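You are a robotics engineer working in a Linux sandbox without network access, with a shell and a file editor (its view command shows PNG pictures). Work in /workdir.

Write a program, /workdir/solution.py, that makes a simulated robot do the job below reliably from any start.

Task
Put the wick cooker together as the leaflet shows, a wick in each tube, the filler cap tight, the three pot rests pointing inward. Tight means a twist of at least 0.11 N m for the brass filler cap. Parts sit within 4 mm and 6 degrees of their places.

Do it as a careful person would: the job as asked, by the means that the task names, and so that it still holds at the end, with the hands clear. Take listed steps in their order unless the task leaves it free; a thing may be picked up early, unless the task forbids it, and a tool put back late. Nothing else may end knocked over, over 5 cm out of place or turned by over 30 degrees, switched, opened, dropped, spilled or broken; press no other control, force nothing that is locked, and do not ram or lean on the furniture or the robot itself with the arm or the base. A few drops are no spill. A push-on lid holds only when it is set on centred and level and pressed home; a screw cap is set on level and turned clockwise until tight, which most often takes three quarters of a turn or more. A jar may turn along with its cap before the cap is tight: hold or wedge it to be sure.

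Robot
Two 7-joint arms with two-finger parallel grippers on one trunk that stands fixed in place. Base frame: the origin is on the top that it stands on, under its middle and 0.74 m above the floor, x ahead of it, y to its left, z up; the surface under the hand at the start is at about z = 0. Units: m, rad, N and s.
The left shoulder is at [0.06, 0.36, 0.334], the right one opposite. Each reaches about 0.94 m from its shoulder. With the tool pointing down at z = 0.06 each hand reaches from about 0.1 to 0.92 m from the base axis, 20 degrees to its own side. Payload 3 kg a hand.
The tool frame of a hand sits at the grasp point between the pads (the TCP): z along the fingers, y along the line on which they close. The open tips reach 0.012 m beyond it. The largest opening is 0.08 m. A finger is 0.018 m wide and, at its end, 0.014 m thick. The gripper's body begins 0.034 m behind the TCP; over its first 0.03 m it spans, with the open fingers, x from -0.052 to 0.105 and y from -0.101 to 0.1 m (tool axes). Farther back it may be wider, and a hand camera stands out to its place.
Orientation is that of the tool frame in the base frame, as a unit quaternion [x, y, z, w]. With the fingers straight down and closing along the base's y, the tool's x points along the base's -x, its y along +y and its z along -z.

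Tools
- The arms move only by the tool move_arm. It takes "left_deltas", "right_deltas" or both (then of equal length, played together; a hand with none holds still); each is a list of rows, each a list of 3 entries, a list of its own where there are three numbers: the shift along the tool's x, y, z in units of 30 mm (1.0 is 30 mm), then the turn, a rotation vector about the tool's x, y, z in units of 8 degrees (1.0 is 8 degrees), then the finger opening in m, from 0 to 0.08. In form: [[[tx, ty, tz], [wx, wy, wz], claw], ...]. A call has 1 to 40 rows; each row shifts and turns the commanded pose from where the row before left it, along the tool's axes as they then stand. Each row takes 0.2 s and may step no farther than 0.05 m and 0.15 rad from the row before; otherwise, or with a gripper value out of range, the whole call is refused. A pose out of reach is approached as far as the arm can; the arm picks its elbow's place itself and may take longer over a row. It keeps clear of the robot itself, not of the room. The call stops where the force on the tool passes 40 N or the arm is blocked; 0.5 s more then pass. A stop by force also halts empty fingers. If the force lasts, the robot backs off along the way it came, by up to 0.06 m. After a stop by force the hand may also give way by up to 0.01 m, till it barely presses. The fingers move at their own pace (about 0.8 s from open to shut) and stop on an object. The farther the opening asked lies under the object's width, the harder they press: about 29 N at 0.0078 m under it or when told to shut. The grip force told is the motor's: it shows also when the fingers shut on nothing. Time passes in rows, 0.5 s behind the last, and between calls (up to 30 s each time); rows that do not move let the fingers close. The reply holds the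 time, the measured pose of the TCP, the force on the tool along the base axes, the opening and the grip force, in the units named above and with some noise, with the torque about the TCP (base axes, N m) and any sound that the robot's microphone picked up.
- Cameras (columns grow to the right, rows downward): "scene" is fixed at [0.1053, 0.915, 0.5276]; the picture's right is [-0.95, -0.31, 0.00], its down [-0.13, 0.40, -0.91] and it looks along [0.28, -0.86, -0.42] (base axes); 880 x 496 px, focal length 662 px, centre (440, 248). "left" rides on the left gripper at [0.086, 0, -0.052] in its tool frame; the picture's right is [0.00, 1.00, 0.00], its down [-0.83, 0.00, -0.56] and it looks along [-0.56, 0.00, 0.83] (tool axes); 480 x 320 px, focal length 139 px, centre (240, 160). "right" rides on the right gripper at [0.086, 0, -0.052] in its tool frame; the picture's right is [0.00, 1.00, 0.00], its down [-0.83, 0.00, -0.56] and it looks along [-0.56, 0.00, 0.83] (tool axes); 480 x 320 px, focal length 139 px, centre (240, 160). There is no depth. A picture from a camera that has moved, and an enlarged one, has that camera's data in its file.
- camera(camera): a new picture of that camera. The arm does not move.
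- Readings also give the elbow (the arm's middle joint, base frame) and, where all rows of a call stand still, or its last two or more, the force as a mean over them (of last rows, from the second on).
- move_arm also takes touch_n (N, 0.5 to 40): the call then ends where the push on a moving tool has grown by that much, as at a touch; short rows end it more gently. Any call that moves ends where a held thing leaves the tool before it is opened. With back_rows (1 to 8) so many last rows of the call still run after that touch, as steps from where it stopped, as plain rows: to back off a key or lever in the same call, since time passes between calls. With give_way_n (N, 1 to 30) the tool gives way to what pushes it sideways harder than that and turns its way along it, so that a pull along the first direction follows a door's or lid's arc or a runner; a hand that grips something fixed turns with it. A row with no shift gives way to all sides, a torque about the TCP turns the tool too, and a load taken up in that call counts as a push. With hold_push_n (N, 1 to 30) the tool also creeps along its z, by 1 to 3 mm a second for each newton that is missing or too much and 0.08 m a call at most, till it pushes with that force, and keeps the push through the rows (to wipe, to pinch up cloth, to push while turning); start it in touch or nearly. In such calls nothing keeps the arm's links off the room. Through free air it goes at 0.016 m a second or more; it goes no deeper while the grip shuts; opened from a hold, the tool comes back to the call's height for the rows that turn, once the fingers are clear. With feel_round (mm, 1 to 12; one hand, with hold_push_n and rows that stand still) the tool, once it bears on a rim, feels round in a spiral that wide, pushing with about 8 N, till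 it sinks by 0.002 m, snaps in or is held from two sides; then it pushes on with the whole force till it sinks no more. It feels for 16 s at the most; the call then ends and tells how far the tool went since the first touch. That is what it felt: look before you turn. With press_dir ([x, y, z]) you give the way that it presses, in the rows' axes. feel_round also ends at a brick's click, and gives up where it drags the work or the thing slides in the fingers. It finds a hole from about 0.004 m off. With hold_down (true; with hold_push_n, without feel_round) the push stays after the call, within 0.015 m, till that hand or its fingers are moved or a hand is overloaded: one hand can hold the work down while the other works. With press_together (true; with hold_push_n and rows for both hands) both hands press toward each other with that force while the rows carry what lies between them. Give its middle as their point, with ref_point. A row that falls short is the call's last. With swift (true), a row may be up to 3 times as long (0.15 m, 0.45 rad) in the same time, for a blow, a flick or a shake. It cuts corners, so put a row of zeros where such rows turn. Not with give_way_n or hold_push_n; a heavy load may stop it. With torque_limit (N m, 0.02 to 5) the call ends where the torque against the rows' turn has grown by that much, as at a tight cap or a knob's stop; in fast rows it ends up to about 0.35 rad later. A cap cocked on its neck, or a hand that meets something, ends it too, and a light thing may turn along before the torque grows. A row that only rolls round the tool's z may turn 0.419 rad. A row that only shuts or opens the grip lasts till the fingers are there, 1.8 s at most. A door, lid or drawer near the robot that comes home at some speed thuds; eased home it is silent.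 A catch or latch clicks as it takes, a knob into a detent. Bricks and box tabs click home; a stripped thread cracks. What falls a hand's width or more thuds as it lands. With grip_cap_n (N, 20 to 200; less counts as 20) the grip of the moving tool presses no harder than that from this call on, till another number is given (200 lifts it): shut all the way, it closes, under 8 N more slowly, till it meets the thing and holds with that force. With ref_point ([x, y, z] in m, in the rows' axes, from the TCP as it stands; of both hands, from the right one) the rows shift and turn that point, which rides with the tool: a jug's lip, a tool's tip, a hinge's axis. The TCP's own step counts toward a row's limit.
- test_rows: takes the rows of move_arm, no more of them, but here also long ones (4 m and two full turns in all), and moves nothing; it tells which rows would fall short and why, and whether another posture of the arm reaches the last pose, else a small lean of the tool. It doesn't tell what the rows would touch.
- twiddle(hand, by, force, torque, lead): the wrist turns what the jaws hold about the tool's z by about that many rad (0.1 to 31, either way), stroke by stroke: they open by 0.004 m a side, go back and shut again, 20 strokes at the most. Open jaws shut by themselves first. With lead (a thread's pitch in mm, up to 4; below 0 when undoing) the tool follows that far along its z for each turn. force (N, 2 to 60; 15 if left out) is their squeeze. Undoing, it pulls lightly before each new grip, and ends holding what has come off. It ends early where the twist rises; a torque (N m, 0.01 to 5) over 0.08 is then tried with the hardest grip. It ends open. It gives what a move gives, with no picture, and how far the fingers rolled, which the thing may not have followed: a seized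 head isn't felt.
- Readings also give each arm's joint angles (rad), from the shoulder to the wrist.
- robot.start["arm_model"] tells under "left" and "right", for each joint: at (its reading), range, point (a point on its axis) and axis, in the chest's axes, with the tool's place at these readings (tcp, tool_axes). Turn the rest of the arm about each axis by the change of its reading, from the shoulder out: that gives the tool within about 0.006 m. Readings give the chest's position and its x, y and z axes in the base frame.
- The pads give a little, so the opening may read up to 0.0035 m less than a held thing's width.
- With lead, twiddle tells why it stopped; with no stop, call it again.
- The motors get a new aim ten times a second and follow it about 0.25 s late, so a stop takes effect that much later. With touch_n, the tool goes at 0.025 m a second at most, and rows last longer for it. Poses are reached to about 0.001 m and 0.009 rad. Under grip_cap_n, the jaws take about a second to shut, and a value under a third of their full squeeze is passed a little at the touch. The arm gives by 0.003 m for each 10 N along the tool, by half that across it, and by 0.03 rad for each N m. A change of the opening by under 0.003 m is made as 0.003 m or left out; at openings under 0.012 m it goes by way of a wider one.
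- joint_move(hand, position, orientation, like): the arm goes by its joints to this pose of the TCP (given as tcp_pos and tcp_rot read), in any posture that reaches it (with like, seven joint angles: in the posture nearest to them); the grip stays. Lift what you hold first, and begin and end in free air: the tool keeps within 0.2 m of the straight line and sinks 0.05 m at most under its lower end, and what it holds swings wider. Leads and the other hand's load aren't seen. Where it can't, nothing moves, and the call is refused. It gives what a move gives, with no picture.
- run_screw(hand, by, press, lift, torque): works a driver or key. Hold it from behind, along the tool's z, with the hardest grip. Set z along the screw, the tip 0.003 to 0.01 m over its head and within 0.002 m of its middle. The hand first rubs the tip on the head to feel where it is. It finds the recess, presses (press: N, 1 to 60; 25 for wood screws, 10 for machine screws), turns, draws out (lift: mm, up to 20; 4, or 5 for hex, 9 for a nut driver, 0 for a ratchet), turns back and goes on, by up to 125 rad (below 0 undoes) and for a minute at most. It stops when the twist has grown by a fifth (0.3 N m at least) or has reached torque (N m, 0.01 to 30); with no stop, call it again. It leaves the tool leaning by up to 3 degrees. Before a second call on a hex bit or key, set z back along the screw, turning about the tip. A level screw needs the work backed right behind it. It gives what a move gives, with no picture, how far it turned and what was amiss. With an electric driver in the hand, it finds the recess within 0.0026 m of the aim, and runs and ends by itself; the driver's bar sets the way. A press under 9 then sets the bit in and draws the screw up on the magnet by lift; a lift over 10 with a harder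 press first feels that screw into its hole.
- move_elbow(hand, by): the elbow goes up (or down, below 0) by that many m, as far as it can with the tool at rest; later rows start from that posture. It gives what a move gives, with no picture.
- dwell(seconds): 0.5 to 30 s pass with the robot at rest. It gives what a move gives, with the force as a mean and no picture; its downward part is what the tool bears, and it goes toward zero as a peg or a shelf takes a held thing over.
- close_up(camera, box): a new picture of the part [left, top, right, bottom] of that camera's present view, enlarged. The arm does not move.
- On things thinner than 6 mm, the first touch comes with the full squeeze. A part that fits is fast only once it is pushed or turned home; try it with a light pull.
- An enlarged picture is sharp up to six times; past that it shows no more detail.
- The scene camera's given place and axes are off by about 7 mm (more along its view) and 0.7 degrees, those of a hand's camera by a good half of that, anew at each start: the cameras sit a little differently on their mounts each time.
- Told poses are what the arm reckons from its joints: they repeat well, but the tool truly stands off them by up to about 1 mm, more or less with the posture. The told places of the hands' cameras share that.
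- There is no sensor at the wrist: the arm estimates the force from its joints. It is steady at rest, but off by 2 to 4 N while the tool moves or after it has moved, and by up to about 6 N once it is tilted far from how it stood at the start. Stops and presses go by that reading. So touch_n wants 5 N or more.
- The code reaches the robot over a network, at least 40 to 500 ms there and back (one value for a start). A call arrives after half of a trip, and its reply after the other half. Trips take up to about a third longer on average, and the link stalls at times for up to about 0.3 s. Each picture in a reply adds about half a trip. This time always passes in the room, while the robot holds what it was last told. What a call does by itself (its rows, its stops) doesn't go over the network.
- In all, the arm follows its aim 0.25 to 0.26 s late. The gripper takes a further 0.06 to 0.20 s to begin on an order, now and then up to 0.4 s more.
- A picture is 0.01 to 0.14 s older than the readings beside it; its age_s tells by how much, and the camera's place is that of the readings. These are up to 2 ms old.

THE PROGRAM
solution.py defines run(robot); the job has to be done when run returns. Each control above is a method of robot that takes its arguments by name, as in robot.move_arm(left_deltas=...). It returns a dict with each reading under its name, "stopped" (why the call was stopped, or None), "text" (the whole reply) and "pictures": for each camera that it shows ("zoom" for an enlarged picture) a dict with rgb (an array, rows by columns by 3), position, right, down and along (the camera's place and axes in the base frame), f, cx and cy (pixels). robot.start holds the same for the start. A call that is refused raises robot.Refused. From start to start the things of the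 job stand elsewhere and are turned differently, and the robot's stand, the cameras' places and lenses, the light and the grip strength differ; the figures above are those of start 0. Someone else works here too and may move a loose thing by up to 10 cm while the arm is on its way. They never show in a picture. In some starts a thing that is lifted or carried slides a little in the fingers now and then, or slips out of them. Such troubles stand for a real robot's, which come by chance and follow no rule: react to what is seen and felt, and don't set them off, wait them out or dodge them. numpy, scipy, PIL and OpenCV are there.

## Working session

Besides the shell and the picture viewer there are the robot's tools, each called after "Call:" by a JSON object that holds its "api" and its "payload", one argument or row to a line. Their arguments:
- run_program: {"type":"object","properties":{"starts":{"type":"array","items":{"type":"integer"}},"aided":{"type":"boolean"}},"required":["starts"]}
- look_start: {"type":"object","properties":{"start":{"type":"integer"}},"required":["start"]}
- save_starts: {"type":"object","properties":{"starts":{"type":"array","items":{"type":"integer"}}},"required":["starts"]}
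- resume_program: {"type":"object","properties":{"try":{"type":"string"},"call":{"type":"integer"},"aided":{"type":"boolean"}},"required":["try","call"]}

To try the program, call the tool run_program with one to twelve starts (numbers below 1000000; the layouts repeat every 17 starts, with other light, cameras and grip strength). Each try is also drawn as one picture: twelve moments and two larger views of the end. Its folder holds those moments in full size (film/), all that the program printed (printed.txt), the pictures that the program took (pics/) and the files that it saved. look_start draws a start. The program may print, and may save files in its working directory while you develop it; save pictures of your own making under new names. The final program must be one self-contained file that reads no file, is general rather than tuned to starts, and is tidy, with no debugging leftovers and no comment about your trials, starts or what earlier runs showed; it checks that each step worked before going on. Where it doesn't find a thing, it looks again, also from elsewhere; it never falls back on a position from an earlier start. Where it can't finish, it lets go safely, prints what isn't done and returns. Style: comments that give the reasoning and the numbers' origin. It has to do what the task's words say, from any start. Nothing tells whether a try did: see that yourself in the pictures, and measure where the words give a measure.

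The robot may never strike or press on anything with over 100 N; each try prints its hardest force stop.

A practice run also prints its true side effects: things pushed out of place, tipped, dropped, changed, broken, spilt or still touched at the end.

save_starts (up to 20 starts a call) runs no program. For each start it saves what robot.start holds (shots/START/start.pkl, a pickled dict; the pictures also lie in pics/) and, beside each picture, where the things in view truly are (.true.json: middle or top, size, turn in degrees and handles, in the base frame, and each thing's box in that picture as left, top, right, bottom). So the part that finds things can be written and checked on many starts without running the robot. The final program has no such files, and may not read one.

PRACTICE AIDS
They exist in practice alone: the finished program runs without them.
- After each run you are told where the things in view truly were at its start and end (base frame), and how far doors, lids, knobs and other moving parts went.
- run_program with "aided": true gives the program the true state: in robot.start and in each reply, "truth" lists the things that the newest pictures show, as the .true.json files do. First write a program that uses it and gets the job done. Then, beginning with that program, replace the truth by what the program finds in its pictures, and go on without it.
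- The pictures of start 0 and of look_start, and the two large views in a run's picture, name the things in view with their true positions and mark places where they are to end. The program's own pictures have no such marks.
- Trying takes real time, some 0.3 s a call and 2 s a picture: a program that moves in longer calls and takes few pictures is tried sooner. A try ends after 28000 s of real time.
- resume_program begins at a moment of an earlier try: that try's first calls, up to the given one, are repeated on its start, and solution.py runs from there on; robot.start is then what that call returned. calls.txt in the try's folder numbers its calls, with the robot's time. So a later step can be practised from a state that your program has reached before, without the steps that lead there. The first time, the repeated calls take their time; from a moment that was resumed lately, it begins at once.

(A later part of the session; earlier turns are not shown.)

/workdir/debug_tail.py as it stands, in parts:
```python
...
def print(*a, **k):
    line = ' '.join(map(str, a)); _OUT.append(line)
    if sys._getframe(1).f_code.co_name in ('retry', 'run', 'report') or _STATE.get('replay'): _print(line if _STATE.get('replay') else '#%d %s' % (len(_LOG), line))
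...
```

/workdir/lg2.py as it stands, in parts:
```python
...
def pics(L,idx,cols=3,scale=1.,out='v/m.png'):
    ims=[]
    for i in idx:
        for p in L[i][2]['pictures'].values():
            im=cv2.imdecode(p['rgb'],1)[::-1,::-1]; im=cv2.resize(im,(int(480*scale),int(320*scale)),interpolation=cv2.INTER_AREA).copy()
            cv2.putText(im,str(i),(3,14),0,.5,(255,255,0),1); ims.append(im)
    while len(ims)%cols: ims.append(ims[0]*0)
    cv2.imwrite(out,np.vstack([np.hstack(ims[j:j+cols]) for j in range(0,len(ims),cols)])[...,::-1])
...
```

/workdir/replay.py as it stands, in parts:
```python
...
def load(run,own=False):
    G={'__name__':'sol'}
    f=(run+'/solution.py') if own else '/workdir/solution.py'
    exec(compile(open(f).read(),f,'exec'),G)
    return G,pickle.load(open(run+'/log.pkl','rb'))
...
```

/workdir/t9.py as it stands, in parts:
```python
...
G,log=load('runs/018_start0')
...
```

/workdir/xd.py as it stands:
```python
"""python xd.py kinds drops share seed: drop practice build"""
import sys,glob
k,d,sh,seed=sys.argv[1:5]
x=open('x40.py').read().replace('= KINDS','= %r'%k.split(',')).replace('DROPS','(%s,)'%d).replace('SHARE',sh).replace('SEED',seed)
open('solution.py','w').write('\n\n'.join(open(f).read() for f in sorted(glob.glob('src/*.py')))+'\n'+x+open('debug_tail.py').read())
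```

```bash
cd /workdir && sed -n 331,660p src/g_job.py
```

```text
                break
        return best

    def plan_fallen(self, part, step, arms):
        """One hand lifts a fallen part and the other mounts it. Closing pads turn a part that lies askew to them."""
        best, least = None, np.inf
        for arm in arms:
            at_seat = min(self.at_seat(self.bench.other(arm), step, grip)[1] for lean, grip in grips(part.kind) if not lean)
            # Leaning the other way would put the camera where the other hand's palm needs to be for a rest.
            for lean, skew in product((0, .35) + (-.35, -.7) * (part.kind != 'rest'), (0, .28, -.28, .55, -.55, .8, -.8)):
                cost = at_seat + 5 * abs(lean) + 5 * abs(skew)
                if cost < least:
                    pose, at_part = self.at_part(arm, part, list(across(part, lean, skew, self.bench.ground)))
                    if cost + at_part < least:
                        best, least, free_end = (arm, pose), cost + at_part, np.copysign(1, -lean - 1e-9) * pose.R[:, 0]
        if best and free_end @ part.pose.R[:, 2] < 0:  # both ends are alike: call the free one the top
            part.pose = part.pose @ Pose(part.shape.height * UP, turn([np.pi, 0, 0]))
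        return best

    @contextmanager
    def attempt(self, arm, pose):
        """Remember a pose that the arm could not get to, so that the next plan differs."""
        try:
            yield
        except Trouble:
            self.failures.append((arm.side, pose))
            raise

    # Handling ---------------------------------------------------------------------------------
    def confirm(self, part, views):
        """Measure a loose part again. If the newest view does not bear it out, it has been moved."""
        things, before = self.bench.things(), part.pose
        fit = locate(part, views, things, self.bench.ground, .003)
        part.pose = fit.pose()
        if part.kind != 'rest':  # keep the grip's side, whatever turn about its axis the fit gave the part
            part.pose = Pose(part.pose.p, before.R @ turn(swing(before.R.T @ fit.pose().R[:, 2])))
        newest = Fit(part, views[-1:], [.001] * 3 + [.02] * 3, others=things).descend(np.zeros(6), .0015)
        if min(fit.support, newest.support) < SEEN:
            part.lost = True
            raise Trouble('the %s is not where it was' % HANDLING[part.kind].name)

    def pick(self, step):
        bench = self.bench
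        part, arm, grasp = self.choose(step)
        views = bench.look(arm, framing(part), .13 + part.shape.radius, 1, part, [grasp(arm.eye.p)])
        if views:
            self.confirm(part, views)
            arm, grasp = self.plan(part, step, [arm])
        how, grip, out, opening = step.how, part.pose.inverse() @ grasp, way_out(part), opening_for(part, grasp)
        arm.set_jaw(opening)
        with self.attempt(arm, grasp):
            bench.travel(arm, grasp.shifted(out))
        views.append(arm.picture(framing(part)))
        self.confirm(part, views)
        grasp = part.pose @ grip
        arm.go(grasp.shifted(out))
        try:
            with self.attempt(arm, grasp):
                deeper = .003 * part.lies()  # the fingertips feel for what it lies on
                short = arm.probe(grasp.shifted(-deeper * UP))
                if short > .003 + 1.5 * deeper:
                    raise Trouble('the fingers met something on the way to the %s' % how.name)
                if deeper and short > .001:
                    arm.go(Pose(arm.tool.p + .0005 * UP, arm.aim.R))
            self.confirm(part, views + [arm.picture(framing(part))])
            if not how.width - .0016 < arm.set_jaw(0) < (part.shape.girth if part.lies() else how.width) + .0016:
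                raise Trouble('the jaws read %.4f m on the %s' % (arm.width, how.name))
        except Trouble:
            part.lost = True
            arm.set_jaw(opening)
            arm.go(arm.aim.shifted(out), .01)
            raise
        arm.take(part, centred(part, arm.tool, arm.width), part.pose)
        step.chances = 2
        arm.go(arm.aim.shifted(.04 * UP), .008)
        return arm

    def plan_meeting(self, giver, taker, step):
        """The giver's pose and the taker's grip that leave both arms the most room."""
        def away(grip):  # how far the taker's camera points away from the giver
            return (giver.hold @ grip).R[2, 0]

        usable = [grip for lean, grip in grips(step.kind) if not lean and self.at_seat(taker, step, grip)[0]]
        usable = [max((spin @ grip for spin in spins(step.kind)), key=away) for grip in usable]
        y = self.bench.tank.pose.p[1]
        y += np.copysign(.18, giver.tool.p[1] - y)  # beside the tank, so that nothing could fall into it
        options = [(pose, grip) for grip in usable if away(grip) > -.5
                   for pose in meeting_poses(giver.hold, np.sign(taker.pivots[0][1]), y)]
        if options:
            room = np.minimum(giver.postures([pose for pose, _ in options])[1],
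                              taker.postures([pose @ giver.hold @ grip for pose, grip in options])[1])
            if room.max() > .1:
                return options[room.argmax()]
        raise Trouble('the other hand could not take the %s over' % step.how.name)

    def hand_over(self, giver, step):
        """Let the other hand take a fallen part by its top, as if it stood."""
        bench, part, how, taker = self.bench, giver.load, step.how, self.bench.other(giver)
        bench.take_turn(giver)
        part.pose = giver.tool @ giver.hold
        fit = Fit(part, [giver.picture(framing(part, .02))], [.003, .0005, .002, .05, .15, .03], giver.tool).search()
        if fit.support < SEEN:
            raise Trouble('the %s cannot be made out in the fingers' % how.name)
        giver.hold = giver.tool.inverse() @ fit.pose()
        meeting, grip = self.plan_meeting(giver, taker, step)
        taker.set_jaw(how.opening)
        bench.travel(giver, meeting)
        part.pose = giver.tool @ giver.hold
        out = .05 * part.pose.R[:, 2]
        bench.travel(taker, (part.pose @ grip).shifted(out))
        try:
            views = [giver.picture(framing(part)), taker.picture(framing(part))]
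            part.pose = Fit(part, views, [.002] * 3 + [.02] * 3).search().pose()
            taker.go((part.pose @ grip).shifted(out))
            if taker.probe(part.pose @ grip) > .003 or abs(taker.set_jaw(0) - how.width) > .0016:
                raise Trouble('the other hand did not get hold of the %s' % how.name)
        except Trouble:
            taker.set_jaw(how.opening)
            taker.go(taker.aim.shifted(out))
            raise
        lay = giver.source(part.shape.height / 2 * UP)
        stands = Pose([*lay[:2], bench.ground(lay)], turn(-swing(part.pose.R[:, 2])) @ part.pose.R)
        giver.load = None
        taker.take(part, centred(part, taker.tool, taker.width), stands)
        step.chances = 2
        giver.set_jaw(giver.grip + .016)
        giver.go(giver.aim.shifted(-.08 * giver.aim.R[:, 2]))
        return taker

    def measure_load(self, arm):
        """See how the part now sits in the fingers. It can slide down or swing there, but it hardly moves sideways."""
        part, jaws = arm.load, arm.tool.R[:, 1]
        level, down = unit(np.cross(jaws, UP)), -HANDLING[part.kind].depth * UP
        frame = Pose(arm.tool.p, np.c_[level, jaws, np.cross(level, jaws)])
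        slack = np.array([.0003, .0003, .003, .015, .06, .02])
        part.pose = held = arm.tool @ arm.hold
        if part.kind == 'rest':
            spots = [np.array([end - way, end + way]) for end, way in rest_ends(part, arm.tool(arm.eye.p))]
        else:  # the far end of a wick tells most about its swing
            spots = [framing(part, .008)] + [around(held, .02, -.01, .02)] * (part.kind == 'wick')
        views, best = [arm.picture(np.r_[points, points + down]) for points in spots], None
        for share in np.linspace(0, .85, 5):
            slid = Part(part.kind, held.shifted(share * down))
            if part.kind == 'rest':
                slid.pose = rest_by_ends(slid, views, slack, frame)
            others = [thing for thing in self.bench.things() if thing is not part]
            fit = Fit(slid, views, slack * ([0, 1, 0, 1, 0, 1] if part.kind == 'rest' else 1), frame, others).search(.003)
            if not best or fit.support > best.support + .03:
                best = fit
            if best.support > .93:
                break
        if best.support < SEEN:
            raise Trouble('the %s cannot be made out in the fingers' % HANDLING[part.kind].name)
        arm.hold = arm.tool.inverse() @ best.pose()

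    def line_up(self, arm, step, seat):
        """Bring the load to this pose in the tank's frame, with both measured by the same camera."""
        tank = self.bench.tank
        for _ in range(3):
            self.measure_load(arm)
            views = [arm.picture(framing(tank, .004))]
            if step.kind in ('cap', 'wick', 'rest'):
                views.append(arm.picture(around(tank.pose @ step.seat, .03, 0, step.how.entry)))
            self.see_tank(views)
            goal = tank.pose @ seat @ arm.hold.inverse()
            mend = arm.aim.inverse() @ goal
            arm.go(goal, .005)
            if np.linalg.norm(mend.p) < .003 and np.linalg.norm(rotvec_of(mend.R)) < .03:
                return

    def beside_socket(self, arm, step, short):
        """A rest stands as high beside its socket as in it, but there its leg shows down to the foot."""
        pose, inside = (arm.tool @ arm.hold).shifted(-short * UP), step.how.entry - step.how.drop
        view = arm.picture(around(pose, .02, -.01, .06))
        facing = np.clip(pose.inverse()(view.camera().p), [-.006, -.0025, 0], [.006, .0025, 0])
        end = strip_end(view, pose(facing + (inside + .02) * UP), pose(facing - .015 * UP))
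        return end is not None and pose.inverse()(end)[2] < inside / 3

    def insert(self, arm, step, seat):
        """From high over the seat, lower the load till it may be let go."""
        how, high, low = step.how, self.clear_height(step), step.how.entry + .01

        def level(height):
            goal = self.bench.tank.pose @ seat.shifted(height * UP) @ arm.hold.inverse()
            return arm.aim.shifted((goal.p - arm.aim.p) * UP)

        self.line_up(arm, step, seat.shifted(high * UP))
        if high > low + .03:
            arm.go(level(low), .005, touch_n=10.)
            self.line_up(arm, step, seat.shifted(low * UP))
        short = arm.probe(level(how.drop))
        # A wick or a rest that stops this near to the bottom of its hole has only slid in the fingers.
        play = how.depth if step.kind in ('wick', 'rest') else .003
        if play < short < how.entry + play and step.kind not in SLEEVES:  # on the hole's rim
            arm.feel_round()
            short = arm.probe(level(how.drop))
        if short > play or step.kind == 'rest' and self.beside_socket(arm, step, short):
            arm.go(level(high), .008)
            raise Trouble('the %s did not go into its seat' % how.name)

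    def place(self, arm, step):
        bench, part, how = self.bench, arm.load, step.how
        bench.take_turn(arm)
        pose, _ = self.at_seat(arm, step, arm.hold.inverse())
        if not pose:
            raise Trouble('the seat of the %s cannot be reached with this grip' % how.name)
        seat = Pose(step.seat.p, (bench.tank.pose.inverse() @ pose @ arm.hold).R)
        bench.travel(arm, pose.shifted((self.clear_height(step) - how.drop) * UP))
        with suppress(Slip):  # what slips out right over its seat may well drop into it
            self.insert(arm, step, seat)
        arm.load, step.part = None, part
        arm.set_jaw(how.release)
        part.seat, part.pose, part.lost = seat, bench.tank.pose @ seat, False
        arm.go(arm.aim.shifted((how.depth + .025) * UP), .008)

    def set_down(self, arm):
        """Put the load back where it came from."""
        part, source = arm.load, Part(arm.load.kind, arm.source)
        home = source.pose @ arm.hold.inverse()
        self.bench.take_turn(arm)
        self.bench.travel(arm, home.shifted(.05 * UP))
        if arm.probe(home) > .02 and not source.lies():  # on the rim of its holder
            arm.feel_round()
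            arm.probe(arm.aim.shifted((home.p - arm.aim.p) * UP))
        arm.load, part.pose, part.lost = None, arm.tool @ arm.hold, True
        arm.set_jaw(opening_for(source, home))
        arm.go(arm.aim.shifted(.05 * UP), .008)

    def sits_right(self, part, views):
        """The task allows 4 mm and 6 degrees; a little of that is kept for the error of the measurement."""
        fit = Fit(part, views, [.001, .001, .003, .03, .03, .03], others=self.bench.things()).search(.003)
        off = part.pose.inverse() @ fit.pose()
        middle = part.shape.height / 2 * UP
        return fit.support > SEEN and np.linalg.norm(off(middle) - middle) < .0035 and off.R[2, 2] > np.cos(np.radians(5.5))

    def check_seated(self, step, arm):
        """Look from where the hand is, and in doubt from elsewhere. A part that sits wrong counts as loose."""
        bench, part = self.bench, step.part
        if self.sits_right(part, [arm.picture(framing(part))]):
            return
        retry(3, self.find_tank)
        views = bench.look(arm, framing(part, .025), .14 + part.shape.radius, 3, part)
        if not self.sits_right(part, views):
            step.part, step.done, part.seat = None, False, None
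            self.confirm(part, views)
            raise Trouble('the %s does not sit in its place' % step.how.name)

    def plan_strokes(self, cap):
        """The arm, the grip on the cap and the widest stroke for which the turning hand clears everything."""
        # The palm sweeps over the tubes, so the cap is taken near its top.
        grips = [Pose((cap.shape.height + .004) * UP, tool_rotation(yaw)) for yaw in -np.radians(np.arange(0, 360, 10))]
        options = []
        for arm in self.arms:
            joints, room = arm.postures([cap.pose @ grip.shifted((CAP_TIGHT - CAP_LOOSE) * UP) for grip in grips])
            free = (room > .1) & (Clearance(self.bench, arm, CAP_JAWS, cap).gaps(joints).min(1) > .001)
            free &= np.abs(joints[:, 6] - arm.limits[6].mean()) < 2  # near the wrist's limits twiddle takes other ways
            for first in range(len(grips)):
                # 10 degrees are kept before a stroke, and 30 behind it for twiddle's trial of the torque.
                stroke = min(np.radians(10 * (np.argmin(np.roll(free, 1 - first)) - 5)), 2)
                merit = stroke + min(room[first], .4) - .1 * abs(joints[first, 6] - .3)
                options.append((merit, stroke, arm, grips[first]))
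        _, stroke, arm, grip = max(options, key=lambda option: option[0])
        if stroke < .15:
            raise Trouble('there is no room to turn the filler cap')
        return arm, grip, stroke

    def tighten(self, cap):
        """Turn the cap till the torque has been reached twice running, and see that it has sunk home."""
        bench = self.bench
        arm, grip, stroke = self.plan_strokes(cap)
        bench.take_turn(arm)
        arm.set_jaw(CAP_JAWS)
        bench.travel(arm, cap.pose @ grip.shifted(.03 * UP))
        self.see_tank([arm.picture(framing(bench.tank))])
        arm.go(cap.pose @ grip.shifted(.03 * UP))
        if arm.probe(cap.pose @ grip) > .003:
            raise Trouble('the fingers met something on the way to the filler cap')
        turned = proofs = 0
        while proofs < 2 and turned < 20:  # the thread has two turns
            sunk = min(turned / (4 * np.pi), 1) * (CAP_LOOSE - CAP_TIGHT)
            arm.go(cap.pose @ grip.shifted(-sunk * UP))
            rolled, tight = arm.twiddle(stroke, CAP_TORQUE)
            turned, proofs = turned + rolled, proofs + 1 if tight else 0
        arm.go(arm.aim.shifted(.04 * UP), .008)
        cap.seat = Pose(NECK + CAP_TIGHT * UP, cap.seat.R)
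        bench.move_tank(bench.tank.pose)
        views = bench.look(arm, framing(cap, .05), .16, 2, cap)
        self.see_tank(views)
        fit = Fit(cap, views, [.0005, .0005, .002, .02, .02, 0], others=bench.things()).search(.003)
        if proofs < 2 or fit.support < SEEN or fit.change[2] > (CAP_LOOSE - CAP_TIGHT) / 2:
            raise Trouble('the filler cap is not screwed home')

    def mount(self, step):
        """Do a step, from wherever the last attempt left off."""
        if not step.part:
            arm = next((arm for arm in self.arms if arm.load), None) or self.pick(step)
            step.chances -= 1
            if step.chances < 0:
                self.set_down(arm)
                raise Trouble('the %s needs another grip' % step.how.name)
            if Part(step.kind, arm.source).lies():
                arm = self.hand_over(arm, step)
            self.place(arm, step)
            self.check_seated(step, arm)
        if step.kind == 'cap':
            self.tighten(step.part)
        step.done = True


def run(robot):
    job = Job(robot)
    try:
        job.get_ready()
        for step in job.steps:
            retry(12, job.mount, step)
        print('The cooker is put together.')
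    except Trouble as trouble:
        left = ', '.join(step.how.name for step in job.steps if not step.done)
        print('Giving up: %s. Not mounted: %s.' % (trouble, left))
    for arm in job.arms:
        with suppress(Trouble):
            if arm.load:
                retry(2, job.set_down, arm)
            job.bench.park(arm)
```

```bash
cd /workdir && python xd.py wick,rest 0,1,6,7 0.6 1 && cat debug_tail.py
```

```text
# ---- development only -------------------------------------------------------------------------
import pickle, time, traceback, sys
np.set_printoptions(suppress=True, linewidth=200, precision=4)
_OUT, _print = [], print
def print(*a, **k):
    line = ' '.join(map(str, a)); _OUT.append(line)
    if sys._getframe(1).f_code.co_name in ('retry', 'run', 'report') or _STATE.get('replay'): _print(line if _STATE.get('replay') else '#%d %s' % (len(_LOG), line))
_LOG, _STATE = [], {'truth': None, 't': 0, 'n': 0, 'pic': 0}
_NAME = {'cap': 'filler cap', 'spreader': 'spreader', 'wick': 'cotton wick', 'rest': 'pot rest', 'narrow': 'narrow', 'wide': 'wide', 'shield': 'shield', 'tank': 'tank', 'board': 'board'}
def _pack(r):
    r = dict(r)
    r['pictures'] = {k: dict(p, rgb=cv2.imencode('.png', p['rgb'])[1]) for k, p in (r.get('pictures') or {}).items()}
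    return r
class _Recorder:
    def __init__(s, robot):
        s.robot, s.start, s.Refused = robot, robot.start, robot.Refused
        _LOG.append(('start', {}, _pack(robot.start)))
    def __getattr__(s, name):
        def call(**kw):
            try: r = getattr(s.robot, name)(**kw)
            except s.Refused as e:
                _LOG.append((name, kw, str(e))); print('   REFUSED', name, str(e)[:200]); raise
            _LOG.append((name, kw, _pack(r))); _STATE['t'] = r.get('time_s', _STATE['t']); _STATE['n'] += 1
            if r.get('pictures'): _STATE['truth'] = r.get('truth'); _STATE['pic'] = len(_LOG) - 1
            if r.get('stopped'): print('   STOP', len(_LOG) - 1, name, r['stopped'])
            if 'sound' in r or 'heard' in r['text'] or 'thud' in r['text']: print('   SOUND', len(_LOG) - 1, r.get('sound'), r['text'][-150:].replace('\n', ' '))
            return r
        return call
def _mm(v): return '[' + ' '.join('%.1f' % (1000 * x) for x in v) + ']'
def _versus(kind, pose):
    ts = [t for t in _STATE['truth'] or [] if _NAME[kind] in t['name']]
    if not ts: return ''
    mid = pose([.017, 0, .064] if kind == 'rest' else [0, 0, SHAPES[kind].height / 2])
    t = min(ts, key=lambda t: np.linalg.norm(t['centre'] - mid))
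    return 'err %s true tilt %s' % (_mm(mid - t['centre']), t['tilt'])
def _wrap(owner, name, after=None, before=None):
    f = getattr(owner, name)
    def g(*a, **k):
        if before: before(*a, **k)
        r = f(*a, **k)
        if after: after(r, *a, **k)
        return r
    setattr(owner, name, g)
def _fit(r, self, *a, **k):
    who = sys._getframe(2).f_code.co_name
    if who in ('search', 'hop'): return
    P = self.pose()
    print('    fit #%d %s %s n%d sup %.2f d %s %s tilt %.1f %s' % (_STATE['pic'], who, self.part.kind, len(self.views), self.support, _mm(self.change[:3]), np.degrees(self.change[3:]).round(1), np.degrees(np.arccos(min(P.R[2, 2], 1))), _versus(self.part.kind, P)))
_wrap(Fit, 'search', _fit); _wrap(Fit, 'descend', _fit)
_wrap(Job, 'mount', before=lambda s, k, *a: print('== %s  call %d t %.0f cpu %.0f' % (k.kind, len(_LOG), _STATE['t'], time.process_time())))
_wrap(Job, 'scan', before=lambda s, m, *a: print('  scan', m))
_wrap(Job, 'plan', lambda r, s, p, *a: print('  plan', r[0].side, r[1].p, 'lean %.0f yaw %.0f' % (np.degrees(np.arcsin(-r[1].R[2, 0])), np.degrees(np.arctan2(-r[1].R[0, 1], r[1].R[1, 1])))))
_wrap(Job, 'pick', lambda r, s, *a: print('  picked call %d w %.4f' % (len(_LOG), r.width)))
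_wrap(Job, 'hand_over', lambda r, s, *a: print('  handed over call %d w %.4f' % (len(_LOG), r.width)))
_wrap(Job, 'calibrate', lambda r, s, a: print('  mount', a.side, _mm(a.mount[:3]), np.degrees(a.mount[3:]).round(2)))
_run = run
def run(robot):
    _STATE['replay'] = robot.__class__.__name__ == 'Replayer'
    try: _run(_Recorder(robot))
    except Exception: print(traceback.format_exc())
    print('calls %d t %.0f cpu %.0f' % (len(_LOG), _STATE['t'], time.process_time()))
    if not _STATE['replay']:
        pickle.dump(_LOG, open('log.pkl', 'wb')); open('debug.txt', 'w').write('\n'.join(_OUT) + '\n')
```

Call:
{"api": "run_program", "payload": {
  "starts": [0],
  "aided": true
}}

```text
start 0: the program ran to its end; ended at 974 s after 437 calls; force stops 0; side effects: none; picture: runs/037_start0/film.png
truly, at the start (base frame, m): green fuel tank middle [0.362, 0.068, 0.062], turned -90.0 degrees; cotton wick middle [0.252, -0.102, 0.041], turned -90.0 degrees; cotton wick middle [0.252, -0.15, 0.041], turned -90.0 degrees; cotton wick middle [0.252, -0.198, 0.041], turned -90.0 degrees; cotton wick middle [0.302, -0.102, 0.041], turned -90.0 degrees; cotton wick middle [0.302, -0.15, 0.041], turned -90.0 degrees; cotton wick middle [0.302, -0.198, 0.041], turned -90.0 degrees; narrow burner sleeve middle [0.311, 0.404, 0.051], turned -13.0 degrees; wide burner sleeve middle [0.281, 0.271, 0.051], turned 110.0 degrees; wind shield middle [0.432, 0.278, 0.054], turned -90.0 degrees; flame spreader middle [0.257, -0.258, 0.021], turned -87.0 degrees; iron pot rest middle [0.438, -0.097, 0.072], turned 0.0 degrees; iron pot rest middle [0.438, -0.147, 0.072], turned 0.0 degrees; iron pot rest middle [0.439, -0.197, 0.072], turned 0.0 degrees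; brass filler cap middle [0.443, -0.26, 0.016], turned 75.0 degrees; leaflet middle [0.627, 0.105, 0.133], turned -90.0 degrees
truly, at the end (base frame, m): green fuel tank middle [0.362, 0.068, 0.062], turned -90.0 degrees; cotton wick middle [0.363, 0.03, 0.106], turned 69.0 degrees; cotton wick middle [0.395, 0.087, 0.106], turned -75.0 degrees; cotton wick middle [0.329, 0.088, 0.106], turned -15.0 degrees; cotton wick middle [0.33, 0.05, 0.106], turned 30.0 degrees; cotton wick middle [0.396, 0.049, 0.106], turned 120.0 degrees; cotton wick middle [0.362, 0.106, 0.106], turned -15.0 degrees; narrow burner sleeve middle [0.311, 0.404, 0.051], turned -13.0 degrees; wide burner sleeve middle [0.281, 0.271, 0.051], turned 110.0 degrees; wind shield middle [0.432, 0.278, 0.054], turned -90.0 degrees; flame spreader middle [0.257, -0.258, 0.021], turned -87.0 degrees; iron pot rest middle [0.376, -0.133, 0.011], turned 117.0 degrees; iron pot rest middle [0.328, 0.011, 0.127], turned -120.0 degrees; iron pot rest middle [0.396, -0.124, 0.016], turned 80.0 degrees; brass filler cap middle [0.443, -0.26, 0.016], turned 75.0 degrees; blue work board middle [0.362, 0.068, 0.018], turned -90.0 degrees
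way to the pot rest.
#351 Trying again: the fingers met something on the way to the pot rest.
#366 Trying again: the right arm stopped (stopped in row 8 (right hand): the arm was blocked (hand on something outside); the commanded pose is now the measured one).
#379 Trying again: the fingers met something on the way to the pot rest.
#391 FAILED rest the pot rest cannot be reached
#404 Trying again: the fingers met something on the way to the pot rest.
#417 Trying again: the right arm stopped (stopped in row 2 (right hand): the arm was blocked (forearm on something outside); the commanded pose is now the measured one).
#422 Trying again: the right arm stopped (stopped in row 2 (right hand): the arm was blocked (forearm on something outside); the commanded pose is now the measured one).
#427 Trying again: the right arm stopped (stopped in row 1 (right hand): the arm was blocked; the commanded pose is now the measured one).
#432 Trying again: the right arm stopped (stopped in row 1 (right hand): the arm was blocked (forearm on something outside); the commanded pose is now the measured one).
#437 FAILED rest the right arm stopped (stopped in row 1 (right hand): the arm was blocked (forearm on something outside); the commanded pose is now the measured one)
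#438 Traceback (most recent call last):
  File "solution.py", line 1890, in run
    try: _run(_Recorder(robot))
         ~~~~^^^^^^^^^^^^^^^^^^
  File "solution.py", line 1829, in run
    for arm in job.arms: job.bench.park(arm)
                         ~~~~~~~~~~~~~~^^^^^
  File "solution.py", line 1089, in park
    self.travel(arm, self.parking(arm))
    ~~~~~~~~~~~^^^^^^^^^^^^^^^^^^^^^^^^
  File "solution.py", line 1076, in travel
    self.follow(arm, *self.route(arm, goal, [[], open_air]))
    ~~~~~~~~~~~^^^^^^^^^^^^^^^^^^^^^^^^^^^^^^^^^^^^^^^^^^^^^
  File "solution.py", line 1060, in follow
    arm.go(stops[0])
    ~~~~~~^^^^^^^^^^
  File "solution.py", line 253, in go
    self.arrive(self.call('move_arm', **self.rows(part), **options), part[-1], .3 if length > .02 else 0.)
    ~~~~~~~~~~~^^^^^^^^^^^^^^^^^^^^^^^^^^^^^^^^^^^^^^^^^^^^^^^^^^^^^^^^^^^^^^^^^^^^^^^^^^^^^^^^^^^^^^^^^^^
  File "solution.py", line 214, in arrive
    raise Stop('the %s arm stopped (%s)' % (self.side, reply['stopped'] or 'it fell short'))
<run_path>.Stop: the right arm stopped (stopped in row 1 (right hand): the arm was blocked (forearm on something outside); the commanded pose is now the measured one)

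#438 calls 438 t 974 cpu 223
```

```bash
cd /workdir && grep -v "^    fit" runs/037_start0/debug.txt | cut -c1-170 | head -120
```

```text
  mount right [-2.2 2.5 -8.1] [ 0.33 -0.18 -0.05]
  mount left [2.6 0.3 -7.4] [ 0.65 -0.06 -0.06]
  scan [ 0.3286 -0.1791  0.    ]
  scan [0.331  0.3109 0.    ]
== wick  call 62 t 123 cpu 16
  plan left [ 0.3023 -0.102   0.0662] lean 0 yaw -150
  plan left [ 0.3019 -0.1025  0.0659] lean 0 yaw -150
  picked call 74 w 0.0089
DROP wick [ 0.3178 -0.0506  0.1922]
   SOUND 76 None  about the tool's z of: [2.443, -3.142] chest position: [-0.0, 0.0, 0.334] chest axes: [[1.0, 0.0, 0.0], [0.0, 1.0, 0.0], [0.0, 0.0, 1.0]] heard: thud
Trying again: a part slipped out of the left hand.
== wick  call 78 t 160 cpu 23
  scan [ 0.3177 -0.0508  0.    ]
  plan right [ 0.3176 -0.0514  0.0659] lean 0 yaw 90
  plan right [ 0.3179 -0.0508  0.066 ] lean 0 yaw 90
  picked call 98 w 0.0089
== wick  call 110 t 216 cpu 29
  plan left [ 0.2531 -0.1014  0.0677] lean -12 yaw -0
  picked call 122 w 0.0081
DROP wick [ 0.2707 -0.087   0.1936]
   SOUND 124 None  about the tool's z of: [4.363, -1.222] chest position: [-0.0, 0.0, 0.334] chest axes: [[1.0, 0.0, 0.0], [0.0, 1.0, 0.0], [0.0, 0.0, 1.0]] heard: thud
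Trying again: a part slipped out of the left hand.
== wick  call 126 t 250 cpu 34
  scan [ 0.2687 -0.0868  0.    ]
  plan left [ 0.2681 -0.0866  0.0663] lean -0 yaw 15
  plan left [ 0.2687 -0.087   0.0659] lean 0 yaw 15
  picked call 149 w 0.0089
   STOP 157 move_arm stopped in row 18 (left hand): the force on the tool changed by as much as was asked; the commanded pose now lies on the row's line, as far along as 
== wick  call 161 t 320 cpu 40
  plan left [ 0.302  -0.1497  0.0662] lean 0 yaw -30
  plan left [ 0.3021 -0.1502  0.0659] lean 0 yaw -30
  picked call 172 w 0.0089
== wick  call 183 t 364 cpu 46
  plan left [ 0.2532 -0.1495  0.0679] lean -12 yaw 0
  picked call 192 w 0.0081
== wick  call 204 t 406 cpu 50
  plan left [ 0.3018 -0.1977  0.0663] lean -0 yaw -135
  plan left [ 0.3028 -0.1981  0.0659] lean 0 yaw -135
  picked call 215 w 0.0089
== wick  call 226 t 445 cpu 55
  plan left [ 0.2521 -0.1972  0.0663] lean -0 yaw 135
  plan left [ 0.2525 -0.1981  0.0659] lean -0 yaw 135
  picked call 237 w 0.0089
== rest  call 249 t 492 cpu 60
  plan right [ 0.4541 -0.0977  0.1282] lean -2 yaw 178
  plan right [ 0.4543 -0.0965  0.1276] lean -5 yaw 179
  picked call 262 w 0.0052
DROP rest [ 0.4266 -0.0727  0.2803]
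   SOUND 264 None  about the tool's z of: [4.189, -1.745] chest position: [-0.0, 0.0, 0.334] chest axes: [[1.0, 0.0, 0.0], [0.0, 1.0, 0.0], [0.0, 0.0, 1.0]] heard: thud
Trying again: a part slipped out of the right hand.
== rest  call 266 t 529 cpu 64
  scan [ 0.4285 -0.0715  0.    ]
  plan right [ 0.454  -0.1478  0.1281] lean -1 yaw 179
  plan right [ 0.4545 -0.1463  0.1278] lean -3 yaw 180
  picked call 282 w 0.0052
== rest  call 301 t 604 cpu 90
  plan right [ 0.4539 -0.198   0.1282] lean -1 yaw 178
  plan right [ 0.4541 -0.1959  0.1277] lean -4 yaw 179
  picked call 311 w 0.0052
DROP rest [ 0.47   -0.1253  0.2737]
   SOUND 313 None  about the tool's z of: [4.712, -1.047] chest position: [-0.0, 0.0, 0.334] chest axes: [[1.0, 0.0, 0.0], [0.0, 1.0, 0.0], [0.0, 0.0, 1.0]] heard: thud
Trying again: a part slipped out of the right hand.
== rest  call 315 t 633 cpu 95
  scan [ 0.4718 -0.1248  0.    ]
  plan right [ 0.3469 -0.1297  0.0205] lean 0 yaw -138
  plan right [ 0.3466 -0.1289  0.0205] lean 0 yaw -138
   STOP 329 move_arm stopped in row 8 (right hand): the force on the tool changed by as much as was asked; the commanded pose now lies on the row's line, as far along as 
Trying again: the fingers met something on the way to the pot rest.
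== rest  call 332 t 693 cpu 125
  scan [ 0.3685 -0.1183  0.    ]
  plan right [ 0.392  -0.1068  0.0205] lean -0 yaw 138
  plan right [ 0.392  -0.1058  0.0208] lean 2 yaw 139
   STOP 348 move_arm stopped in row 6 (right hand): the force on the tool changed by as much as was asked; the commanded pose now lies on the row's line, as far along as 
Trying again: the fingers met something on the way to the pot rest.
== rest  call 351 t 764 cpu 159
  scan [ 0.3992 -0.1046  0.    ]
  plan right [ 0.3439 -0.1312  0.0205] lean -0 yaw -137
  plan right [ 0.3443 -0.1305  0.0208] lean 2 yaw -137
   STOP 365 move_arm stopped in row 8 (right hand): the arm was blocked (hand on something outside); the commanded pose is now the measured one
Trying again: the right arm stopped (stopped in row 8 (right hand): the arm was blocked (hand on something outside); the commanded pose is now the measured one).
== rest  call 366 t 818 cpu 184
  plan right [ 0.3435 -0.1307  0.0205] lean 0 yaw -138
  plan right [ 0.3439 -0.1295  0.0205] lean -0 yaw -138
   STOP 376 move_arm stopped in row 8 (right hand): the force on the tool changed by as much as was asked; the commanded pose now lies on the row's line, as far along as 
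Trying again: the fingers met something on the way to the pot rest.
== rest  call 379 t 850 cpu 187
  scan [ 0.3692 -0.1172  0.    ]
  plan left [ 0.3937 -0.1071  0.0229] lean 20 yaw 154
FAILED rest the pot rest cannot be reached
== rest  call 391 t 898 cpu 216
  plan right [ 0.3915 -0.1057  0.0205] lean 0 yaw 139
  plan right [ 0.3927 -0.1034  0.0208] lean -2 yaw 137
   STOP 401 move_arm stopped in row 5 (right hand): the force on the tool changed by as much as was asked; the commanded pose now lies on the row's line, as far along as 
Trying again: the fingers met something on the way to the pot rest.
== rest  call 404 t 932 cpu 221
  scan [ 0.4009 -0.1043  0.    ]
   STOP 404 move_arm stopped in row 5 (right hand): the arm was blocked; the commanded pose is now the measured one
   STOP 405 move_arm stopped in row 2 (right hand): the arm was blocked (forearm on something outside); the commanded pose is now the measured one
   STOP 406 move_arm stopped in row 2 (right hand): the arm was blocked; the commanded pose is now the measured one
   STOP 407 move_arm stopped in row 2 (right hand): the arm was blocked; the commanded pose is now the measured one
  scan [ 0.3887 -0.1594  0.    ]
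   STOP 408 move_arm stopped in row 2 (right hand): the arm was blocked; the commanded pose is now the measured one
   STOP 409 move_arm stopped in row 2 (right hand): the arm was blocked (forearm on something outside); the commanded pose is now the measured one
   STOP 410 move_arm stopped in row 2 (right hand): the arm was blocked; the commanded pose is now the measured one
   STOP 411 move_arm stopped in row 2 (right hand): the arm was blocked (forearm on something outside); the commanded pose is now the measured one
  scan [ 0.3286 -0.1791  0.    ]
   STOP 412 move_arm stopped in row 2 (right hand): the arm was blocked; the commanded pose is now the measured one
   STOP 413 move_arm stopped in row 2 (right hand): the arm was blocked (forearm on something outside); the commanded pose is now the measured one
   STOP 414 move_arm stopped in row 2 (right hand): the arm was blocked; the commanded pose is now the measured one
   STOP 415 move_arm stopped in row 2 (right hand): the arm was blocked (forearm on something outside); the commanded pose is now the measured one
  scan [0.3598 0.0607 0.    ]
   STOP 416 move_arm stopped in row 2 (right hand): the arm was blocked (forearm on something outside); the commanded pose is now the measured one
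Trying again: the right arm stopped (stopped in row 2 (right hand): the arm was blocked (forearm on something outside); the commanded pose is now the measured one).
== rest  call 417 t 949 cpu 221
  scan [ 0.3286 -0.1791  0.    ]
   STOP 417 move_arm stopped in row 2 (right hand): the arm was blocked; the commanded pose is now the measured one
   STOP 418 move_arm stopped in row 2 (right hand): the arm was blocked; the commanded pose is now the measured one
   STOP 419 move_arm stopped in row 2 (right hand): the arm was blocked (forearm on something outside); the commanded pose is now the measured one
   STOP 420 move_arm stopped in row 2 (right hand): the arm was blocked; the commanded pose is now the measured one
  scan [0.331  0.3109 0.    ]
```

View /workdir/runs/037_start0/film.png

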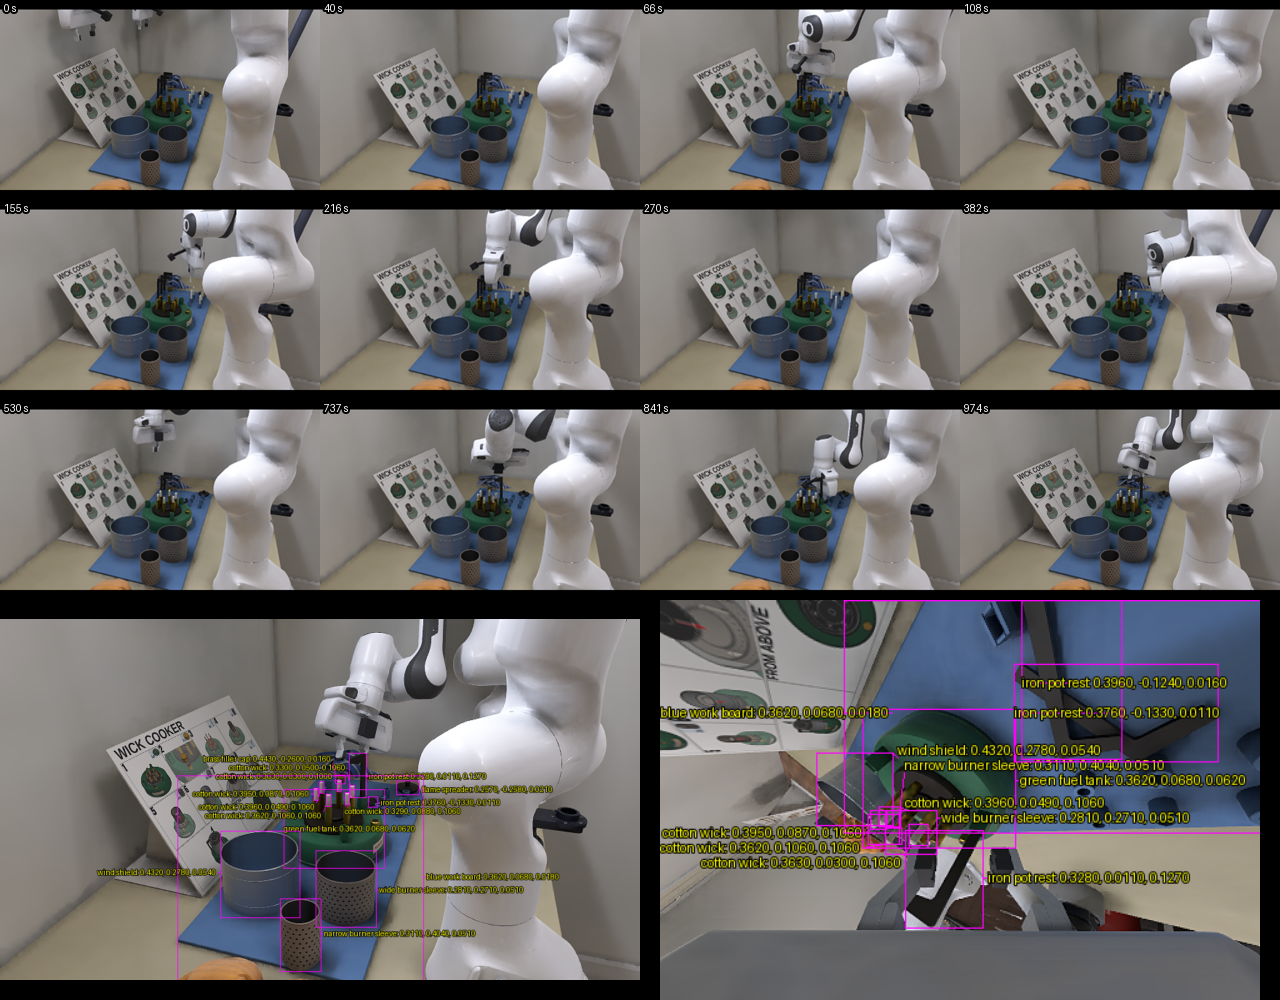

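```bash
cd /workdir && cat lg2.py | head -60; cat t22.py; python lg2.py 037:0 324 332 | cut -c1-260
```

```text
import pickle,sys,numpy as np,cv2
from scipy.spatial.transform import Rotation as Ro
from geo import tile,show
np.set_printoptions(suppress=True,linewidth=220,precision=4)
def dump(L,a,b,name=None):
    for i in range(a,min(b+1,len(L))):
        n,k,r=L[i]
        if isinstance(r,str): print(i,n,'REFUSED',r); continue
        if r.get('pictures'):
            print(i,n,[(t['name'][-10:],t['centre'],t['tilt'],t['yaw']) for t in r.get('truth') or [] if name and any(x in t['name'] for x in name.split(','))]); continue
        side=k.get('hand') or ('left' if 'left_deltas' in k else 'right')
        R=Ro.from_quat(r[side+'_tcp_rot']).as_matrix()
        print(i,n[:5],side[0],len(k.get(side+'_deltas',[])),{a:b for a,b in k.items() if a not in('left_deltas','right_deltas','like','orientation','hand','position')},np.array(r[side+'_tcp_pos']),'z',R[:,2].round(3),'F',r[side+'_contact_force'],'w',r[side+'_grip_width'],(r['stopped'] or '')[:60])
def pics(L,idx,cols=3,scale=1.,out='v/m.png'):
    ims=[]
    for i in idx:
        for p in L[i][2]['pictures'].values():
            im=cv2.imdecode(p['rgb'],1)[::-1,::-1]; im=cv2.resize(im,(int(480*scale),int(320*scale)),interpolation=cv2.INTER_AREA).copy()
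            cv2.putText(im,str(i),(3,14),0,.5,(255,255,0),1); ims.append(im)
    while len(ims)%cols: ims.append(ims[0]*0)
    cv2.imwrite(out,np.vstack([np.hstack(ims[j:j+cols]) for j in range(0,len(ims),cols)])[...,::-1])
if __name__=='__main__':
    import glob
    run=sys.argv[1] if '/' in sys.argv[1] else glob.glob('runs/'+sys.argv[1].replace(':','_start'))[0]
    L=pickle.load(open(run+'/log.pkl','rb')); a,b=int(sys.argv[2]),int(sys.argv[3])
    dump(L,a,b,sys.argv[4] if len(sys.argv)>4 else None)
    idx=[i for i in range(a,min(b+1,len(L))) if not isinstance(L[i][2],str) and L[i][2].get('pictures')]
    if idx: pics(L,idx[-12:],3,.85)
import pickle,sys,glob,re,numpy as np
from scipy.spatial.transform import Rotation as Ro
np.set_printoptions(suppress=True,precision=3,linewidth=200)
for f in sorted(glob.glob('runs/*/log.pkl')):
    if int(f[5:8])<int(sys.argv[1]): continue
    L=pickle.load(open(f,'rb'))
    for i,e in enumerate(L):
        if not isinstance(e,tuple) or len(e)!=3 or not isinstance(e[2],dict): continue
        n,k,r=e; t=r.get('text','')
        m=[l for l in t.split('\n') if 'leant' in l or 'would meet' in l or 'blocked' in l]
        if m:
            s=k.get('hand') or ('left' if 'left_deltas' in k else 'right')
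            if s+'_tcp_pos' not in r: continue
            R=Ro.from_quat(r[s+'_tcp_rot']).as_matrix(); p=np.array(r[s+'_tcp_pos'])
            print(f[5:-8],i,n[:5],s[0],p,R[:,2],'back',p-.27*R[:,2],' | '.join(x[-75:] for x in m)[:150], re.findall(r'arm so far: (\d+)',t))
324 move_ r 1 {} [ 0.3686 -0.1319  0.1604] z [ 0.  0. -1.] F [-0.8, 0.0, -0.1] w 0.027 
325 joint r 0 {} [ 0.3471 -0.1292  0.1598] z [ 0.001  0.003 -1.   ] F [0.2, 0.9, 1.2] w 0.027 
326 move_ r 25 {'touch_n': 10.0} [ 0.3468 -0.1292  0.0482] z [ 0.001  0.003 -1.   ] F [-0.1, 0.3, 1.5] w 0.027 
327 close_up []
328 move_ r 1 {} [ 0.3467 -0.1292  0.0484] z [ 0.001  0.003 -1.   ] F [-0.1, 0.3, 1.5] w 0.027 
329 move_ r 9 {'touch_n': 6.0} [ 0.3468 -0.1286  0.0263] z [ 0.001  0.003 -1.   ] F [-0.6, 1.0, 4.3] w 0.027 stopped in row 8 (right hand): the force on the tool changed
330 move_ r 1 {} [ 0.3467 -0.1287  0.0263] z [ 0.001  0.003 -1.   ] F [-0.3, 1.1, 4.4] w 0.027 
331 move_ r 5 {} [ 0.3464 -0.1287  0.0531] z [ 0.001  0.003 -1.   ] F [-0.1, 0.5, 1.4] w 0.027 
332 move_ r 8 {} [ 0.3463 -0.1292  0.1593] z [ 0.001  0.003 -1.   ] F [-0.1, 1.6, 0.1] w 0.027 
```

```bash
cd /workdir && python t22.py 37 | head -8; python lg2.py 037:0 398 405 | cut -c1-200;  python - <<'E'
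import lg2,pickle
L=pickle.load(open('runs/037_start0/log.pkl','rb'))
idx=[i for i in range(315,404) if not isinstance(L[i][2],str) and L[i][2].get('pictures')]
print(idx)
lg2.pics(L,[323,327,346,374,399,idx[2]],3,.9)
E
grep -A12 "== rest  call 315" runs/037_start0/debug.txt | cut -c1-150
```

```text
037_start0 365 move_ r [ 0.342 -0.127  0.046] [ 0.221 -0.453 -0.864] back [ 0.282 -0.004  0.28 ] the right wrist leant on something, up to 27 N | ked (hand on something outside); the commanded pose is now the measured one []
037_start0 366 move_ r [ 0.342 -0.127  0.22 ] [ 0.221 -0.449 -0.866] back [ 0.282 -0.006  0.454] the right wrist leant on something, up to 12 N []
037_start0 404 move_ r [ 0.391 -0.106  0.104] [ 0.091  0.516 -0.852] back [ 0.366 -0.246  0.334] the right forearm leant on something, up to 31 N | ight hand): the arm was blocked; the commanded pose is now the measured one []
037_start0 405 move_ r [ 0.391 -0.105  0.105] [ 0.091  0.516 -0.852] back [ 0.366 -0.245  0.335] the right forearm leant on something, up to 34 N |  (forearm on something outside); the commanded pose is now the measured one []
037_start0 406 move_ r [ 0.39  -0.104  0.107] [ 0.091  0.516 -0.852] back [ 0.366 -0.243  0.337] the right forearm leant on something, up to 15 N | ight hand): the arm was blocked; the commanded pose is now the measured one []
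037_start0 407 move_ r [ 0.389 -0.103  0.11 ] [ 0.091  0.516 -0.852] back [ 0.365 -0.242  0.34 ] the right forearm leant on something, up to 25 N | ight hand): the arm was blocked; the commanded pose is now the measured one []
037_start0 408 move_ r [ 0.389 -0.102  0.111] [ 0.091  0.516 -0.852] back [ 0.365 -0.241  0.341] the right forearm leant on something, up to 10 N | ight hand): the arm was blocked; the commanded pose is now the measured one []
037_start0 409 move_ r [ 0.388 -0.101  0.114] [ 0.091  0.516 -0.852] back [ 0.364 -0.24   0.344] the right forearm leant on something, up to 34 N |  (forearm on something outside); the commanded pose is now the measured one []
398 move_ r 19 {'touch_n': 10.0} [ 0.3924 -0.1033  0.0482] z [ 0.028 -0.028 -0.999] F [0.9, -0.1, 2.3] w 0.034 
399 close_up []
400 move_ r 8 {} [ 0.3917 -0.1082  0.047 ] z [ 0.09   0.518 -0.851] F [0.4, 0.0, 1.1] w 0.034 
401 move_ r 9 {'touch_n': 6.0} [ 0.3923 -0.1086  0.0373] z [ 0.09   0.516 -0.852] F [1.2, -1.0, 2.5] w 0.034 stopped in row 5 (right hand): the force on the tool changed
402 move_ r 1 {} [ 0.3923 -0.1085  0.0373] z [ 0.09   0.516 -0.852] F [1.5, -1.1, 1.8] w 0.034 
403 move_ r 5 {} [ 0.3921 -0.1084  0.0648] z [ 0.09   0.516 -0.852] F [1.9, 0.3, -0.5] w 0.034 
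404 move_ r 7 {} [ 0.391  -0.1063  0.1041] z [ 0.091  0.516 -0.852] F [0.2, 0.3, -0.5] w 0.034 stopped in row 5 (right hand): the arm was blocked; the comm
405 move_ r 5 {} [ 0.3907 -0.1054  0.1048] z [ 0.091  0.516 -0.852] F [0.3, 0.3, -0.3] w 0.034 stopped in row 2 (right hand): the arm was blocked (forearm 
[316, 318, 320, 322, 327, 334, 336, 338, 342, 346, 353, 355, 357, 359, 364, 369, 374, 381, 383, 385, 390, 395, 399]
== rest  call 315 t 633 cpu 95
  scan [ 0.4718 -0.1248  0.    ]
    fit #320 locate rest n3 sup 0.55 d [1.0 -1.1 6.8] [ 1.9 -0.7 -0.8] tilt 89.3 err [-14.0 36.0 -9.2] true tilt 71
    fit #320 locate rest n3 sup 0.54 d [-0.2 -0.2 -0.7] [-0.  0.  0.] tilt 90.0 err [-14.3 35.7 -8.2] true tilt 71
    fit #320 locate rest n3 sup 0.30 d [-1.7 0.2 -0.1] [ 2.1  0.7 -0. ] tilt 90.7 err [-14.4 -53.7 -1.2] true tilt 90
    fit #320 locate rest n3 sup 0.30 d [-2.3 -1.0 -0.1] [-0.  -0.   0.6] tilt 90.0 err [-16.8 -54.5 -0.6] true tilt 90
    fit #320 locate rest n3 sup 0.50 d [0.5 4.5 0.1] [7.9 0.  0.1] tilt 90.0 err [-28.1 -10.6 -10.8] true tilt 90
    fit #320 locate rest n3 sup 0.47 d [2.1 -2.5 -0.2] [-0.   0.  -0.6] tilt 90.0 err [-26.1 -13.3 -0.7] true tilt 90
    fit #320 locate rest n3 sup 0.49 d [0.9 2.1 0.5] [ 4.6 -0.6 -0.3] tilt 135.0 err [-135.0 -141.6 47.3] true tilt 90
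    fit #320 locate rest n3 sup 0.47 d [-1.2 0.3 3.1] [1.9 2.9 0.7] tilt 92.9 err [-99.5 -51.2 2.0] true tilt 90
    fit #320 locate rest n3 sup 0.42 d [-0.1 -0.2 -0.1] [-0.   0.   0.1] tilt 90.0 err [-99.5 -51.4 -0.6] true tilt 90
  plan right [ 0.3469 -0.1297  0.0205] lean 0 yaw -138
    fit #322 locate rest n1 sup 0.74 d [-0.6 -0.5 0.6] [-32.9  -1.3   0.1] tilt 88.8 err [-1.0 1.9 -9.3] true tilt 90
```

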